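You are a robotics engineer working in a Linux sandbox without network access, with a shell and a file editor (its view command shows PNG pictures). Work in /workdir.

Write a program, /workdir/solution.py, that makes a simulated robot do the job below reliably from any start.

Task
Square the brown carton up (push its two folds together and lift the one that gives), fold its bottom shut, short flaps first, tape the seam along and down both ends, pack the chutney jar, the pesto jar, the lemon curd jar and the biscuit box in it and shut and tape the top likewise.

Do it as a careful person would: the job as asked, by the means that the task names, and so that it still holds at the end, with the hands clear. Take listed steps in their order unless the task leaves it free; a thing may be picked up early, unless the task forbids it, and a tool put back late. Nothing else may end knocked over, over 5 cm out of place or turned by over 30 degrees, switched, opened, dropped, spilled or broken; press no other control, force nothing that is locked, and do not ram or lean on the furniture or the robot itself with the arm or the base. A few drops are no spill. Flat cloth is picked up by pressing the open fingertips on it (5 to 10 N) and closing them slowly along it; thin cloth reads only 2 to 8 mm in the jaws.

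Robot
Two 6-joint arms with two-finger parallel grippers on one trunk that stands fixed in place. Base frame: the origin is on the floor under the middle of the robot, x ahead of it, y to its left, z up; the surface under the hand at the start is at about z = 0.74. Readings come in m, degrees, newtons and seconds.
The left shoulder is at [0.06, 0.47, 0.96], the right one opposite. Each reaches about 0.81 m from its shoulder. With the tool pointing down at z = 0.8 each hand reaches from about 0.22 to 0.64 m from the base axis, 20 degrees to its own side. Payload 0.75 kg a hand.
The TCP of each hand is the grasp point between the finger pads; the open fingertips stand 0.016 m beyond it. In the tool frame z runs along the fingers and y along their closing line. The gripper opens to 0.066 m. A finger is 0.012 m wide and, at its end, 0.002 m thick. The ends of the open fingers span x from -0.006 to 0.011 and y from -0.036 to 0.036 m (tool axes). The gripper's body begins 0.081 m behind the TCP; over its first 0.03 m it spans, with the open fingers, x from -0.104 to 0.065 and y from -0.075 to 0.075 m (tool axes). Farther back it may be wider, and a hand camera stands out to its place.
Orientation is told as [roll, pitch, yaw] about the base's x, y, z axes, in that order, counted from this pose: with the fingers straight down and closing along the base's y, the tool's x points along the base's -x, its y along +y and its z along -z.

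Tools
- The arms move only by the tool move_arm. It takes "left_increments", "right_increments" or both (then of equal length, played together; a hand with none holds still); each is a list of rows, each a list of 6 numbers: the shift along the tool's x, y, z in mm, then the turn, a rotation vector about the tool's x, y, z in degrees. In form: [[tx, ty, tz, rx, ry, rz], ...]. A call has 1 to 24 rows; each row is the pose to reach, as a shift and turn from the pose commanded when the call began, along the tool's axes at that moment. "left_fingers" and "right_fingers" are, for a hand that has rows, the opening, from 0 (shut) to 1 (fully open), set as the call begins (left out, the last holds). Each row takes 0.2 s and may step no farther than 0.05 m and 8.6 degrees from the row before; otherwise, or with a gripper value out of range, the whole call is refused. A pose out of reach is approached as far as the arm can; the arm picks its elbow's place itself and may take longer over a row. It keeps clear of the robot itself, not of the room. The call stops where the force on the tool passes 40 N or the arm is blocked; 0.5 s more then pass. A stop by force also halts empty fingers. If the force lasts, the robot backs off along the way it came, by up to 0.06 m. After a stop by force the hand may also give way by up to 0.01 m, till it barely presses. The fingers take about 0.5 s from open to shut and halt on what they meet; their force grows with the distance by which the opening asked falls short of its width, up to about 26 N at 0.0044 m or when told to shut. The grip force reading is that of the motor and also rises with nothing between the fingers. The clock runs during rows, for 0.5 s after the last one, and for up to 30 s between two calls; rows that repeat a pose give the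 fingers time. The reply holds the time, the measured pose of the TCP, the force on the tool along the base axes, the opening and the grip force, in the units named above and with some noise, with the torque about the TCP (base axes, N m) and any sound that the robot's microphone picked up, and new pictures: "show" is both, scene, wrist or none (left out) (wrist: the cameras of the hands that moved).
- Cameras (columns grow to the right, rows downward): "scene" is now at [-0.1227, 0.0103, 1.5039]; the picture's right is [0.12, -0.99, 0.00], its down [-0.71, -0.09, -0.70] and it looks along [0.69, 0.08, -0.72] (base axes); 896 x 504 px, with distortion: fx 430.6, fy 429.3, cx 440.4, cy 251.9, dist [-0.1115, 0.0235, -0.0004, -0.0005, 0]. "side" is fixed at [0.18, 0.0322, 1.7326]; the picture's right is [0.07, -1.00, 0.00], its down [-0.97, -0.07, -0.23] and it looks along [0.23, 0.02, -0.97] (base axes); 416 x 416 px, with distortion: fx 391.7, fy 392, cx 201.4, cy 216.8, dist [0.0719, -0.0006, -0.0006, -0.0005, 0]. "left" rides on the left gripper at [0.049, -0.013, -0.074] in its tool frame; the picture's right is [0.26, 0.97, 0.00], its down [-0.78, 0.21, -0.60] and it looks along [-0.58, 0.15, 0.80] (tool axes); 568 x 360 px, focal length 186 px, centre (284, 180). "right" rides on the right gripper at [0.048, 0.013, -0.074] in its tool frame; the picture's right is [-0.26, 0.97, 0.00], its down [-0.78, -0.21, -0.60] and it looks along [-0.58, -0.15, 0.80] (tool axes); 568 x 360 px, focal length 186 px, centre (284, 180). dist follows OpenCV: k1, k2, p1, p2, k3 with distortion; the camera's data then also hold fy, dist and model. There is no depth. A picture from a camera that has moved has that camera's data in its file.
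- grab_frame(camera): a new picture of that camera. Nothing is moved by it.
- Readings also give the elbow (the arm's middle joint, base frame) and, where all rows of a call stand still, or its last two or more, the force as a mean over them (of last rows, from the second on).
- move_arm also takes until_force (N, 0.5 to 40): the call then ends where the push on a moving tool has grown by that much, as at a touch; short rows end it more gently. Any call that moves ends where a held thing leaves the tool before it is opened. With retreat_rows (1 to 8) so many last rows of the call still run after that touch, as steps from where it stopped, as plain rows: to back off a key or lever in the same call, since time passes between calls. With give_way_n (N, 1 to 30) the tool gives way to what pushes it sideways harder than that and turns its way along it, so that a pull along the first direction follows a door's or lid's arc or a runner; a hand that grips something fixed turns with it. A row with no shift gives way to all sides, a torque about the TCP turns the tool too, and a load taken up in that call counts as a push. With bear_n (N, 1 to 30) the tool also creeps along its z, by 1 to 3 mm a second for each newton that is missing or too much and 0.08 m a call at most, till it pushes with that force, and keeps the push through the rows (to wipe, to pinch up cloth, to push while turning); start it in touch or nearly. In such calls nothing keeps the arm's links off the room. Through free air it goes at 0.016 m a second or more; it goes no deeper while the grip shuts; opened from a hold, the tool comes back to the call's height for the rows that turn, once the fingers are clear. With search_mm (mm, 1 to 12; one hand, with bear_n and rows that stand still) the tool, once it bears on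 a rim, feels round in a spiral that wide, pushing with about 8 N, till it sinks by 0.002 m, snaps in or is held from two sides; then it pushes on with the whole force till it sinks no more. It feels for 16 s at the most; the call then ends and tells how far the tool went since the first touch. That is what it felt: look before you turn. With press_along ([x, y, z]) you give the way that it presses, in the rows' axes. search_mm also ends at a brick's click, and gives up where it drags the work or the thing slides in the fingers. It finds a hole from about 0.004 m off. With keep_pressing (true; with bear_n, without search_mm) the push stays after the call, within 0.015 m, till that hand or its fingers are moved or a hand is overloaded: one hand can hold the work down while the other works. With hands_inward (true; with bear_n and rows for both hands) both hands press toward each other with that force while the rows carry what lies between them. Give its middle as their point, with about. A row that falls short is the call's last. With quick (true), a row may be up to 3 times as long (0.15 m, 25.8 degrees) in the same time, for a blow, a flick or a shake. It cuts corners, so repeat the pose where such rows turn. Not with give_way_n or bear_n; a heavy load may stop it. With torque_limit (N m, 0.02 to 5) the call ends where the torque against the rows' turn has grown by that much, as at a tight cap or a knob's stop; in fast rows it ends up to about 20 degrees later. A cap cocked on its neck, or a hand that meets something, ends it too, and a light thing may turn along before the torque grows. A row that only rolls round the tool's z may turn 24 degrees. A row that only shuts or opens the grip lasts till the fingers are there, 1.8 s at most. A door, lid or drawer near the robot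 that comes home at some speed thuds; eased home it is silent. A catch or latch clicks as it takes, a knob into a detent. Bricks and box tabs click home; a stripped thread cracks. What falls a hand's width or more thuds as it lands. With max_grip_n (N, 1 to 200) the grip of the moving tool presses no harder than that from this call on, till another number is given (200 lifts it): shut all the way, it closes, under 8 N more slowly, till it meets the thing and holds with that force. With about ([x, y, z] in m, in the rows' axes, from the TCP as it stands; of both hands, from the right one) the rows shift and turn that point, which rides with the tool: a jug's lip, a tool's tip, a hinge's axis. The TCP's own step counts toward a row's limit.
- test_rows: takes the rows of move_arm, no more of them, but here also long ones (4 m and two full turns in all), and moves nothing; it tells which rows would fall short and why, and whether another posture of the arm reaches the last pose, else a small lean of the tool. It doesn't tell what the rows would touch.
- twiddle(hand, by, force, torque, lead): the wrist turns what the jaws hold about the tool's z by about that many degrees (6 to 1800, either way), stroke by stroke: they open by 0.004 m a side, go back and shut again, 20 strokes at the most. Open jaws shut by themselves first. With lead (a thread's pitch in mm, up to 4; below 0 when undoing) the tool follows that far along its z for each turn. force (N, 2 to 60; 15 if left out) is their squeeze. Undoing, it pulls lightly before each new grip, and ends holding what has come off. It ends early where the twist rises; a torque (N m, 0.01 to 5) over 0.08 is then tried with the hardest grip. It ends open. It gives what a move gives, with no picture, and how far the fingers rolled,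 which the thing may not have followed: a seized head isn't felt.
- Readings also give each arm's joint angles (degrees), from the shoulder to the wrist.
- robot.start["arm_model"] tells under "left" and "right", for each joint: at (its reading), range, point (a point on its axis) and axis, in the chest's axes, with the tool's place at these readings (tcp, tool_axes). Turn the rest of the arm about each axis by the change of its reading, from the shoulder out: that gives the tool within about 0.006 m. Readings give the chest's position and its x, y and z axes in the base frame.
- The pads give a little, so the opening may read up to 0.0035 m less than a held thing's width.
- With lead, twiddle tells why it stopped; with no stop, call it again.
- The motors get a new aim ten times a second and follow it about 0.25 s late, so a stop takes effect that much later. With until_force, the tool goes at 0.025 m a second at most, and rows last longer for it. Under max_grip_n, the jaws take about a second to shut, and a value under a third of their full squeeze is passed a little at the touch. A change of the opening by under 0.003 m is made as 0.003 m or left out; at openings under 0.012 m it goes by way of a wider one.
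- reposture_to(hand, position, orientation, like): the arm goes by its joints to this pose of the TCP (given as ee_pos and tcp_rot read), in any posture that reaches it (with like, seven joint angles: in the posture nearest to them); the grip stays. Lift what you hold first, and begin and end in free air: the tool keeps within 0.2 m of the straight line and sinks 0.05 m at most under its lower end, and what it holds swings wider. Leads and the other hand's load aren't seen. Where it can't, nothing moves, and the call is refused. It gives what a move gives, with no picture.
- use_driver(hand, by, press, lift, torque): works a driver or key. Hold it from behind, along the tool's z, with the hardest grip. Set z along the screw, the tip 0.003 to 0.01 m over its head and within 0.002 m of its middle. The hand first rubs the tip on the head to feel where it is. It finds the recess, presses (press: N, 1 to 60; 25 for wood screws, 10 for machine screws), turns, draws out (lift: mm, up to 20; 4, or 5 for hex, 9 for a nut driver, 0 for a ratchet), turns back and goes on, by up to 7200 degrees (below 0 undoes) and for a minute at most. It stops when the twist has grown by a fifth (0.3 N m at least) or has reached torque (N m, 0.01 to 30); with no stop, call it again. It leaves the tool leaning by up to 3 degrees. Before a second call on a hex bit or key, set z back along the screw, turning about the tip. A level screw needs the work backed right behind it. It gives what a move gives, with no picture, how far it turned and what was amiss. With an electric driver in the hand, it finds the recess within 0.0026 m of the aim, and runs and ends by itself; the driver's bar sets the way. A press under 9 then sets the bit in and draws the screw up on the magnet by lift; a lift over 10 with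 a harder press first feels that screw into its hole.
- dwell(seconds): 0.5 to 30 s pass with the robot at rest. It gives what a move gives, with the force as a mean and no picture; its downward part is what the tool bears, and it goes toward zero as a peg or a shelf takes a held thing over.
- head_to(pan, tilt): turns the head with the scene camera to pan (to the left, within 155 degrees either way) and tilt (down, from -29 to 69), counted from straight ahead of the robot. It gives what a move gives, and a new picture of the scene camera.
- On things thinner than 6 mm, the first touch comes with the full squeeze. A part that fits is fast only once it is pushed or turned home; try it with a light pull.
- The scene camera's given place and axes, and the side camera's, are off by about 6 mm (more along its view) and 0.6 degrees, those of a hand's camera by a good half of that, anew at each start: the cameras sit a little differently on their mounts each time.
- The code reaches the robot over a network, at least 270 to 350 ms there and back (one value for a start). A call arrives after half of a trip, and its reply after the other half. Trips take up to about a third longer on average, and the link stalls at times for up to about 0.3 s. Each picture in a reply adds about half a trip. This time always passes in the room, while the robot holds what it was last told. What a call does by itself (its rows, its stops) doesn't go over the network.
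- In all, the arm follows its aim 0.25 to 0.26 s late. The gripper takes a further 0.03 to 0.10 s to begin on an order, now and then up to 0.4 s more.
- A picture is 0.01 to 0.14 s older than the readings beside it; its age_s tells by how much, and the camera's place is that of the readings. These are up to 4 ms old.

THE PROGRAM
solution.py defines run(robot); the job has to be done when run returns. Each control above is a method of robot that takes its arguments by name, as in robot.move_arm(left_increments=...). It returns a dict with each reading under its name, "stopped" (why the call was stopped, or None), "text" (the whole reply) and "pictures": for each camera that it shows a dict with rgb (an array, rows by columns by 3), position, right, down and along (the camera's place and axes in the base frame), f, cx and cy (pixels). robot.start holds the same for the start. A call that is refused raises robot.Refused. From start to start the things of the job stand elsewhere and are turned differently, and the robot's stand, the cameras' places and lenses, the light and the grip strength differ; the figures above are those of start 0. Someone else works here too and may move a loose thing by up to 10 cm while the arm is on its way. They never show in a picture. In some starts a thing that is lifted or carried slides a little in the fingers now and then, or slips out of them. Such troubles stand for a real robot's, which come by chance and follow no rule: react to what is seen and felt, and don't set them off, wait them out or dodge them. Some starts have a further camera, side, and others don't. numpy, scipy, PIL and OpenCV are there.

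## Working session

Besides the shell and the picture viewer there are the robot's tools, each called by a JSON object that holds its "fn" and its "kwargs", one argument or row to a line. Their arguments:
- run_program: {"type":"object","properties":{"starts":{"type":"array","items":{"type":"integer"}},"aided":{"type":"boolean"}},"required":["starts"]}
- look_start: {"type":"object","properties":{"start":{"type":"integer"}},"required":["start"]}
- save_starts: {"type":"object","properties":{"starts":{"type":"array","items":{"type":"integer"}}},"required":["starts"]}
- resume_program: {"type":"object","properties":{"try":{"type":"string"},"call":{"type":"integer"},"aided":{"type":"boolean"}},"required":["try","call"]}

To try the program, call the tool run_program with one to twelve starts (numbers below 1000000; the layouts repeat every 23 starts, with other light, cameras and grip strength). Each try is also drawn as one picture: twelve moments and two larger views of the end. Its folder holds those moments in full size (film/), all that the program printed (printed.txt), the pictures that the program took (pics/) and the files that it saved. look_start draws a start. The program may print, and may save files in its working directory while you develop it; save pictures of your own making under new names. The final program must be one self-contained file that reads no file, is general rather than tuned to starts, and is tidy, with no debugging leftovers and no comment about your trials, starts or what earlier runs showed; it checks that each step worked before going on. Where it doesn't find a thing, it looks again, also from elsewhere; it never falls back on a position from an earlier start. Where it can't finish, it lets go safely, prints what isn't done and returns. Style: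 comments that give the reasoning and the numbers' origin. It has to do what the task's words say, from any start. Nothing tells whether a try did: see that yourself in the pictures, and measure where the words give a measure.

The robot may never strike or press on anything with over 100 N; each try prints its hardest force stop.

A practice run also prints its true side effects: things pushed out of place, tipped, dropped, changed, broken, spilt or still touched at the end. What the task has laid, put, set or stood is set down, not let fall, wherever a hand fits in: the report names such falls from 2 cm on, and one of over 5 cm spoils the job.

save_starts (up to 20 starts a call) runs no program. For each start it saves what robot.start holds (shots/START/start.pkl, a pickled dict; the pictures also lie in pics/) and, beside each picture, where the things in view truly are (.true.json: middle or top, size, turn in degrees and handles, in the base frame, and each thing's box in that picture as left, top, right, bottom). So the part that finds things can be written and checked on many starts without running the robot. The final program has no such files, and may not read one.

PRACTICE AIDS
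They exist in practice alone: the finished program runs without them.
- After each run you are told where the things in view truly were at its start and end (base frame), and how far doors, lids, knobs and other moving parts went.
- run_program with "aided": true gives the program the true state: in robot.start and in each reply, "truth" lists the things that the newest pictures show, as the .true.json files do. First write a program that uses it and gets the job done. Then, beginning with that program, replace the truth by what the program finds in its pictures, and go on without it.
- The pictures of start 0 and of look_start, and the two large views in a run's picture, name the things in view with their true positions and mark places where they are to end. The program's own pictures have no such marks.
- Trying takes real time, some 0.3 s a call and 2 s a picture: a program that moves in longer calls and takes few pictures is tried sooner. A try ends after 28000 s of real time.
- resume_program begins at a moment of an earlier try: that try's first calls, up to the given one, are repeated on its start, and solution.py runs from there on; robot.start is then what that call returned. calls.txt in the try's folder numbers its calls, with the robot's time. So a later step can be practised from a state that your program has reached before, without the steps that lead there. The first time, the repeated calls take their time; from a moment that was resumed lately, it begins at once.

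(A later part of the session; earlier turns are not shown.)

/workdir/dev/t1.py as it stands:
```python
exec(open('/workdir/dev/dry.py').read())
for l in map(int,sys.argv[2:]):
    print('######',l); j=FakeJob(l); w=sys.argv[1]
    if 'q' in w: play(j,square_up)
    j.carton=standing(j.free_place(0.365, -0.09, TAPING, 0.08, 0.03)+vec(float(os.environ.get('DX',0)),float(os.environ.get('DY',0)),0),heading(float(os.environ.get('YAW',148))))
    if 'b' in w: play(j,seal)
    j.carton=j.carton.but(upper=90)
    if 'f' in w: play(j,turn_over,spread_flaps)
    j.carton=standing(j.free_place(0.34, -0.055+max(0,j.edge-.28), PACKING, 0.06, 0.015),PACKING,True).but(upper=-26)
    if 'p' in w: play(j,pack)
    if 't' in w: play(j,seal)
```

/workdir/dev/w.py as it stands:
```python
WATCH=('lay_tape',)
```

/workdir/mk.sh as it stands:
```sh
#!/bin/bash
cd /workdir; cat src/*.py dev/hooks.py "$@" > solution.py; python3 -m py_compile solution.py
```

```bash
cd /workdir && cat src/f_tape.py src/z_run.py && cat dev/hooks.py | head -70
```

```text
# ----------------------------------------------------------------------------
# Taping.  Lifted by the front of its handle, the gun swings nose down between the pads till the handle's tail
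# rests against the gripper, after 46 to 54 degrees.  That is its seat.
# ----------------------------------------------------------------------------
SEAT = 49.0


def seated(seat):
    """The held gun in the tool's frame: its axes (nose, left, the roller's axle) and the middle of its roller."""
    axes = turn(Y, -seat) @ np.diag([1.0, -1.0, -1.0])
    return axes, axes @ vec(0.202, -0.033, 0.011)


def holds_gun(arm):
    return 0.018 < arm.gap < 0.04  # the handle reads 22 mm, and more when it is askew


def gun_grasp(arm, gun, lift=0.0):
    """The hand on the lying gun's handle, or on the way up from it, on which the roller stays put.

    The hand leans a little to keep the wrist bent, and turns off the handle's line where the wrist's range ends.
    """
    front, nose = gun
    point = flat(front) - nose * 0.03
    for skew in sorted(range(-14, 15), key=abs):
        way = turn(Z, skew) @ nose
        axes = tool_axes(leaning(way, 8)[:, 2], way)
        low, high = (arm.postures(arm.within_reach((point + Z * (TABLE + z), axes)))[0] for z in (0.026, 0.25))
        if min(room(low - arm.offsets), room(high - arm.offsets)) > 3.5 and low[5] * high[5] > 0:
            return point + nose * np.interp(lift, (0.03, 0.12), (0, 0.04)) + Z * (TABLE + 0.026 + lift), axes
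    raise Failed("the right hand cannot reach the tape gun")


def take_gun(job):
    body, right = job.body, job.body.right
    for _ in range(4):
        body.travel({right: ASIDE}, fingers={right: 1})
        job.seek_gun()
        body.travel({right: (gun_grasp(right, job.gun)[0] + Z * 0.17, gun_grasp(right, job.gun)[1])})
        found = find_gun(job.eyes.look("right"), job.gun[0], 0.2)
        if found is None or np.linalg.norm(flat(found[0] - job.gun[0])) > 0.025:
            continue
        job.gun = found
        point, axes = gun_grasp(right, found)
        body.travel({right: (point + Z * 0.05, axes)})
        body.place({right: (point, axes)}, step=0.012)
        body.grip({right: 0}, max_grip_n=11)  # in a hard grip it would not swing
        if holds_gun(right):
            job.gun_home = job.gun_home or found
            right.load = 2.0, seated(SEAT)[1] / 2
            with contextlib.suppress(Stopped):
                body.move({right: [gun_grasp(right, found, lift) for lift in (0.06, 0.12, 0.22)]}, step=0.012, rest=3)
            body.grip({right: 0}, max_grip_n=200)
            if holds_gun(right):
                right.nose = seated(SEAT)[1]
                return
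        right.load = 0.0, Z
        body.grip({right: 1}, max_grip_n=200)
        body.move({right: (flat(right.goal[0]) + Z * 0.95, right.goal[1])})
    raise Failed("the right hand does not get hold of the tape gun")


def swing_gun(body, pose):
    """The held gun stands out by 0.2 m: it makes its turns with the arm raised, well over the carton."""
    q = body.right.posture(pose)
    body.travel({body.right: vec(q[0], -9, 85, *q[3:])})
    body.travel({body.right: q}, rest=2)


def return_gun(job):
    body, right = job.body, job.body.right
    swing_gun(body, gun_grasp(right, job.gun_home, 0.22))
    right.nose, right.load = Z * TIP, (0.0, Z)
    body.move({right: [gun_grasp(right, job.gun_home, lift) for lift in (0.12, 0.06, 0.002)]}, step=0.01)
    body.grip({right: 1})
    job.gun, job.gun_home = job.gun_home, None
    body.move({right: right.shifted(Z * 0.15)})
    body.travel({right: PARKED})


def roller_at(carton, seat, along, height, slope, roll=0.0):
    """The hand's pose that has the roller's middle `along` the seam and `height` over the shut flaps.

    The handle stands `slope` degrees up from the way of travel; `roll` turns the gun about the seam.
    """
    a, s = carton.along, carton.side
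    gun, roller = seated(seat)
    nose = -turn(s, -slope) @ a
    axes = turn(a, roll) @ np.column_stack([nose, np.cross(s, nose), s]) @ gun.T
    return carton.lid + a * along + Z * height - axes @ roller, axes


def find_seat(job, seat):
    """See where the held gun's tape is, from a guess of the seat: a degree of swing moves it by 3 mm.

    The tape is a band 48 mm wide, with a log ratio of red to blue of 0.9 and more where card has 0.7.  Seen
    aslant, it seems 4 to 8 mm farther right than it is.  That is left in, as the gun can only swing to the right.
    """
    point, axes = job.body.right.pose
    gun, roller = seated(seat)
    nose, left, axle = (axes @ gun).T
    colours = job.eyes.look().strip(point + axes @ roller - left * 0.01 - nose * 0.012, -nose, axle, 0.025)
    tint = np.clip(np.median(colours[..., 0] - colours[..., 2], 0), 0.3, 0.9)
    band = np.correlate(tint, np.repeat((-1 / 16, 0, 1 / 45, 0, -1 / 16), (8, 4, 45, 4, 8)), "valid")
    if band.max() < 0.35 or band.argmax() in (0, len(band) - 1):
        return None
    return seat - (band.argmax() - len(band) // 2) / 3.2


def lay_tape(job):
    """Lay the tape up the far wall, along the seam and down the near wall, and cut it there.

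    The roller (12 mm radius) touches a wall 115 mm from the middle.  The gun lays tape only while its handle
    is within 110 degrees of the way of travel and the roller presses with some 5 N; every 20 mm are heard to
    rip off the roll.
    """
    body = job.body
    left, right = body.arms
    carton = squared(job.locate(HELD, guess=job.carton.but(upper=90)))
    a, s = carton.along, carton.side
    point, axes = roller_at(carton, SEAT, -0.145, 0.02, 112, -14)
    swing_gun(body, (point + s * 0.13, axes))
    seat = find_seat(job, SEAT)
    if seat is None:
        raise Failed("the tape gun does not sit in the hand as it should")
    right.nose = seated(seat)[1]

    def roll(*stages, push=None, step=0.005):
        body.move({right: [roller_at(carton, seat, *stage) for stage in stages]}, step=step, swing=3,
                  push=None if push is None else {right: push})

    # On the far wall a steady push pries the jaws open, so the tape is dabbed on, with the handle as flat as
    # the arm allows: with the wrist more than 0.52 m out, a weak shoulder no longer lifts the gun.  The harder
    # the dab, the farther the roller sinks.
    for slope in range(136, 110, -2):
        pose = roller_at(carton, seat, -0.13, -0.02, slope, -14)
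        if right.span(pose) < 0.57 and np.linalg.norm(flat(backed(pose, HAND)[0] - right.shoulder)) < 0.52:
            break
    roll((-0.14, -0.038, slope, -14), step=0.02)
    body.place({right: roller_at(carton, seat, -0.13, -0.038, slope, -14)})
    for height in (-0.038, -0.021, -0.002):
        for force, sink in ((6, 0), (8, 0.004), (9, 0.009)):
            roll((-0.128, height + sink, slope, -14), push=0 * Z, step=0.01)
            body.heard.clear()
            roll((-0.112, height + sink, slope, -14), push=a * force, step=0.03)
            if body.heard:
                break
    roll((-0.125, 0.002, slope, -14), push=0 * Z)
    roll((-0.118, 0.025, slope - 12, -14), (-0.085, 0.024, 84))  # pressed down sooner, it catches on the edge
    seat = find_seat(job, seat) or seat  # hard dabs swing the gun
    body.place({right: roller_at(carton, seat, -0.085, 0.024, 84)})
    body.heard.clear()
    # Pressed down too hard, the hand gives sideways and the gun swings: so the height is found by touch.
    if not body.feel({right: -Z}, 0.027, lag=0.0015, step=0.003):
        raise Failed("the roller does not meet the carton")
    low = (right.pose[0] + right.pose[1] @ right.nose - carton.lid)[2] - 0.004
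    roll((-0.085, low, 84), push=-Z * 4)
    roll((-0.005, low, 100))
    if body.heard.count("rip") < 2:
        raise Failed("the tape does not take")

    # Half taped, the flaps stay shut: the left hand leaves the seam and holds the carton by its left edge.
    body.move({left: [left.shifted(Z * 0.03 + a * 0.01), left.shifted(Z * 0.05 + a * 0.05 - s * 0.08),
                      left.shifted(Z * 0.05 + a * 0.05 - s * 0.16)]}, push={left: 0 * Z}, step=0.015)
    point, axes = tips_at(on_flap(carton, LEFT, 90, 0.021, 0.002) - a * 0.035, leaning(turn(Z, 16) @ s, 48))
    body.travel({left: (point + Z * 0.04 - s * 0.05, axes)})
    body.place({left: (point + Z * 0.02, axes)})
    body.move({left: (point, axes)}, push={left: -Z * 8}, step=0.006)

    carton = carton.but(centre=carton.centre - s * 0.007 * (job.passes % 2))  # after a miss, allow for more swing
    job.passes += 1
    roll((0.03, low, 85), (0.06, 0.008, 65), (0.095, 0.008, 47))
    roll((0.13, 0.010, 33), push=-Z)
    # The pressed roller hangs a centimetre and more below its goal.  On the low, upright carton the gripper is
    # rolled up to clear the robot's platform down to a depth of 36 mm; on the high one down, to spare the shoulder.
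    deepest, lean = (0.036, 8) if carton.lower.min() > 45 else (0.04, -8)
    roll((0.135, 0.0, 16, lean), push=0 * Z)
    for depth in np.arange(0.002, 0.04, 0.005):
        roll((0.111, -depth, 16, lean), push=-a * 5)
        if (carton.lid - right.pose[0] - right.pose[1] @ right.nose)[2] > deepest - 0.003 or right.lag[2] < -0.001:
            break
    roll((0.113, -depth - 0.008, 21, lean))
    roll((0.115, -depth - 0.008, 55))  # the blade meets the tape at about 48 degrees
    roll((0.145, -depth, 52), (0.145, 0.06, 60), push=0 * Z, step=0.01)
    body.move({right: right.shifted(s * 0.2 + Z * 0.05)})
    body.move({left: [left.shifted(Z * 0.03), left.shifted(Z * 0.1 - s * 0.08)]}, push={left: 0 * Z}, step=0.012)
    body.travel({left: PARKED})


def taped(view, start, along, across, length):
    """Whether tape lies on every 20 mm of a line: 8 to 18 mm from it, the colour is not that of 30 to 42 mm."""
    colours = view.strip(start, along, across, length)
    cells = colours.reshape(-1, 20, *colours.shape[1:])[:, 6:14].mean(1)
    aside = abs(np.arange(cells.shape[1]) - cells.shape[1] // 2)
    change = cells[:, (aside >= 8) & (aside <= 18)].mean(1) - cells[:, (aside >= 30) & (aside <= 42)].mean(1)
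    return np.linalg.norm(change, axis=1).min() > 0.07


def check_tape(job):
    """Whether tape runs along the whole seam and 40 mm down either end.  The far one takes the hand's camera."""
    body, right = job.body, job.body.right
    carton = squared(job.locate(TAPED, guess=job.carton.but(upper=90)))
    a, s = carton.along, carton.side
    near, far = (carton.lid + a * (LENGTH / 2 + BOARD) * sign for sign in (1, -1))
    scene = job.eyes.look()
    back = unit(s * 0.5 - a)
    body.travel({right: tips_at(far + back * 0.11 + Z * 0.05, leaning(-back, -15))}, fingers={right: 1})
    hand = job.eyes.look("right")
    body.travel({right: PARKED})
    return taped(scene, far + a * BOARD, a, s, LENGTH) and taped(scene, near, -Z, s, 0.04) and taped(hand, far, -Z, s, 0.04)


def seal(job):
    """Fold the upper end shut and tape it, or do what is left of that after a mishap."""
    carton = job.locate(STANDING)
    if carton.lower.min() < 45:
        if carton.upper[RIGHT] < 25 and (abs(carton.corner - 90) > 15 or astray(carton, bottom_up(job)) > 0.035):
            square_up(job)
    elif carton.upper.max() < 10:
        draw_to(job, standing(job.free_place(0.34, -0.12, TAPING, 0.065, 0.03), TAPING, shut=True))
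    if not (is_shut(job.carton) and check_tape(job)):
        for step in (fold_flaps, take_gun, lay_tape, return_gun):
            step(job)
        if not check_tape(job):
            raise Failed("the tape does not cover the seam and both ends")
    job.passes = 0


# ----------------------------------------------------------------------------
# The job.
# ----------------------------------------------------------------------------
def let_go(job):
    """Set down whatever is held, and bring the hands clear."""
    body = job.body
    left, right = body.arms
    for arm in body.arms:
        arm.take_stock()
        arm.lost = True  # an overloaded arm gives way without saying so
    if job.aloft:
        arms, job.aloft = job.aloft, ()
        body.feel(dict.fromkeys(arms, -Z), 0.12, lag=0.005)
    if job.carried:
        put_back(job)
    gun = job.gun_home and holds_gun(right)
    if gun:
        side = job.carton.side
        body.move({right: [right.shifted(Z * 0.05 + side * 0.05), right.shifted(Z * 0.09 + side * 0.18)]}, step=0.012)
    else:
        right.nose, right.load = Z * TIP, (0.0, Z)
    free = [left] if gun else body.arms
    body.move({}, fingers={arm: 0.5 if holds_card(arm) else min(arm.gap / 0.066, 1) for arm in free}, rest=3)
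    low = [arm for arm in free if arm.tips[2] < 1.0]
    if low:
        body.move({arm: [backed(arm.goal, 0.03), (flat(backed(arm.goal, 0.05)[0]) + Z * 1.02, arm.goal[1])] for arm in low},
                  step=0.015)
    for arm in free:
        body.travel({arm: PARKED})
    if gun:
        return_gun(job)


def look_again(job, stage):
    """Find out what a mishap has made of the carton."""
    carton = job.carton
    if stage is square_up:
        upright = standing(carton.centre, unit(flat(carton.along)))
        job.relocate(*((lying(*flat_frame(carton), corner), LYING) for corner in (2, 28)),
                     *((upright.but(corner=corner), STANDING) for corner in (30, 60, 85)))
    elif stage is turn_over:
        job.relocate((carton, TAPED))
    elif stage is not get_ready:
        # Seen edge on, a long flap hardly shows: only those angles are tried that it can have sprung back to.
        sprung = np.minimum(carton.upper[2:], carton.upper[2:] * 0.55)
        options = carton.upper, (50, 50, *sprung), (85, 85, *sprung), (*carton.upper[:2], -22, -22), -22
        job.relocate(*((carton.but(upper=upper), STANDING) for upper in options))


STAGES = ((get_ready, "finding the things"), (square_up, "squaring the carton up"),
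          (seal, "shutting and taping the bottom"), (turn_over, "turning the carton upright"),
          (spread_flaps, "spreading the top flaps"), (pack, "packing"), (seal, "shutting and taping the top"))
TRIES = 4


def see_through(job, stage, name):
    """Do a stage, beginning it anew after a mishap.  Tells whether it is done."""
    mishaps = Failed, job.body.robot.Refused
    for attempt in range(TRIES):
        try:
            if attempt:
                look_again(job, stage)
            stage(job)
            return True
        except mishaps as mishap:
            print(f"While {name}: {mishap}.")
        for _ in range(TRIES):
            with contextlib.suppress(*mishaps):
                let_go(job)
                break
    return False


def run(robot):
    job = Job(robot)
    for index, (stage, name) in enumerate(STAGES):
        if not see_through(job, stage, name):
            print("Not done: " + ", ".join(name for _, name in STAGES[index:]) + ".")
            return
    print("The carton is packed, shut and taped.")

# ======================= development hooks =======================
import builtins,pickle,os,glob,sys,traceback,time as _time
np.set_printoptions(precision=4, suppress=True, linewidth=200)
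_log=open('log.txt','a') if os.path.exists('.link') else None
def log(*a):
    builtins.print(*a,file=_log,flush=True) if _log else builtins.print(*a)
A=vec
def ii(v,k=1): return '('+' '.join('%.0f'%(x*k) for x in v)+')'
def true_carton(T,top=False):
    g=lambda n:T.get('brown carton '+n)
    c=T['brown carton']; new=c.get('at',0)
    fresh=lambda n:g(n) is not None and g(n).get('at',0)>=new-3
    w=[n for n in('left wall','back wall','right wall') if fresh(n)] or ['left wall']
    up=unit(A(*g(w[0])['axis'])); corner=g(w[0])['now']; corner=180-corner if w[0]=='back wall' else corner
    for n,sg in(('back bottom',1),('front top',1),('back top',-1),('front bottom',-1)):
        if fresh(n+' flap'): a=A(*g(n+' flap')['axis'])*sg; break
    else: a=heading(c['yaw'])
    a=unit(a-(a@up)*up); ax=np.column_stack([a,np.cross(up,a),up])
    ang=lambda e:[(g(n+' '+e+' flap') or {}).get('now',0) for n in('right','left','back','front')]
    C=Carton(np.zeros(3),ax,corner,ang('bottom'),ang('top')); C.centre=A(*c['centre'])-C.wall(LEFT)[0]
    if top or (top is None and up[2]<-.5):
        C=Carton(C.centre,ax*(-1,1,-1),180-corner,C.lower[[1,0,2,3]],C.upper[[1,0,2,3]])
    return C
def cstr(C): return '%s yaw %.0f tilt %.0f c%.0f u%s'%(ii(C.centre,1000),bearing(C.along),np.degrees(np.arccos(min(1,abs(C.up[2])))),C.corner,ii(C.upper))+(' l'+ii(C.lower) if np.abs(C.lower).max()>4 and np.abs(C.lower-90).max()>4 else '')
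_Body=Body
class Body(_Body):
    def __init__(s,robot):
        _Body.__init__(s,robot); s.n=0; s.T={}; s.time=0; s.note(robot.start)
    def note(s,r):
        for t in r.get('truth') or []: s.T[t['name']]=dict(t,at=s.n)
        s.time=r.get('time_s',s.time)
        if r.get('stopped'): log('STOPPED',s.n,r['stopped'][:110],where())
        ex=[l for l in r['text'].split('\n') if l and not l.startswith(('left_','right_','chest','head pan','time_s','taken','left joints allow','right joints allow','stops so far','stopped in'))]
        if ex: log('  [%d]'%s.n,' | '.join(ex)[:200])
    def call(s,name,**k):
        r=_Body.call(s,name,**k); s.n+=1; s.note(r)
        if name=='move_arm': _trace.write('%d %s %s\n'%(s.n,where(),' '.join('%s%s lag%s F%s g%.1f q5 %.0f'%(a.name[0],ii(a.pose[0]+a.pose[1]@a.nose,1000),ii(a.lag,1000),ii(a.force),a.gap*1000,a.joints[4]) for a in s.arms if a.name+'_increments' in k))); _trace.flush()
        if name=='move_arm' and s.T and where().split(':')[0] in WATCH:
            w=where(); s.call('grab_frame',camera='scene'); o='      T '+cstr(true_carton(s.T,None)).replace('tilt 0 ','').split(' l(')[0] if 'brown carton' in s.T else ''
            if s.right.nose[0]>.05: o+=gun_truth(s)
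            _trace.write(o+'\n')
        return r
WATCH=()
def gun_truth(b):
    t=b.T.get('red tape gun'); R=b.right
    if not t or t['at']<b.n-1 or not t.get('handles'): return ' gun?'
    c=A(*t['centre']); h=A(*t['handles'][0]); Gm=R.pose[1]@GUN_AXES
    d0=Gm@unit(A(.093,.018,0)); d=unit(c-h); ax=np.cross(d0,d); Gt=turn(ax,np.degrees(np.arcsin(np.linalg.norm(ax))))@Gm
    r=c+Gt@A(.141,-.0505,0); C=true_carton(b.T,None); F=squared(C).axes; top=C.centre+Z*(HEIGHT/2+BOARD/2)
    r0=R.pose[0]+R.pose[1]@ROLLER; rg=R.goal[0]+R.goal[1]@ROLLER; phi=lambda G:np.degrees(np.arctan2(-G[2,0],-G[:,0]@F[:,0]))
    if not hasattr(b,'shift'): b.shift=b.job.carton.centre-C.centre
    r0=r0-b.shift; rg=rg-b.shift; dt=R.pose[1].T@d
    return ' | roller%s read%s goal%s phi %.0f %.0f %.0f tool%s seat %.1f %.1f'%(ii((r-top)@F,1000),ii((r0-top)@F,1000),ii((rg-top)@F,1000),phi(Gt),phi(Gm),phi(R.goal[1]@GUN_AXES),ii((r-r0)@R.pose[1]@GUN_AXES,1000),np.degrees(np.arctan2(dt[2],dt[0])),np.degrees(np.arcsin(dt[1])))
_trace=open('trace.txt' if _log else os.devnull,'a')
def where():
    f=sys._getframe(2)
    while f and f.f_code.co_name in('call','send','move','place','settle','grip','travel','feel','note','locate','look','fit','reposture','peek','roll','bend','push_short_flaps','push_flap'): f=f.f_back
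    return '%s:%d'%(f.f_code.co_name,f.f_lineno) if f else ''
_Eyes=Eyes
class Eyes(_Eyes):
    def look(s,camera='scene'):
        v=_Eyes.look(s,camera); v.n=s.body.n; return v
    def fit(s,carton,doubt,views,*a,**k):
        before=pickle.dumps((carton.__dict__,doubt,[(v.n,v.camera,v.joints) for v in views],s.errors,a,k))
        r=_Eyes.fit(s,carton,doubt,views,*a,**k); s.shares=r[1]; s.fits=getattr(s,'fits',0)+1
        with open('fits.pkl' if _log else os.devnull,'ab') as f: pickle.dump((s.body.n,before,s.body.T),f)
        return r
_Job=Job
class Job(_Job):
```

```bash
cd /workdir && ./mk.sh dev/x.py dev/w.py && timeout 500 python3 dev/t1.py qbfpt 3 2>&1 | grep -E "==|FAIL|Error|Trace" | head -20; ls tries 2>/dev/null | tail -3; ls | head -50; ./L 122_start52 "== take_gun" | head -3
```

```text
== square_up done t 161
== seal done t 467
== turn_over done t 514
== spread_flaps done t 571
== pack done t 743
== seal done t 1049
L
TR
TS
TT
__pycache__
dev
mk.sh
old
pics
runs
shots
solution.py
src
start0
v
---- 122_start52
== take_gun call 251 t 454
== take_gun' call 684 t 1265
```

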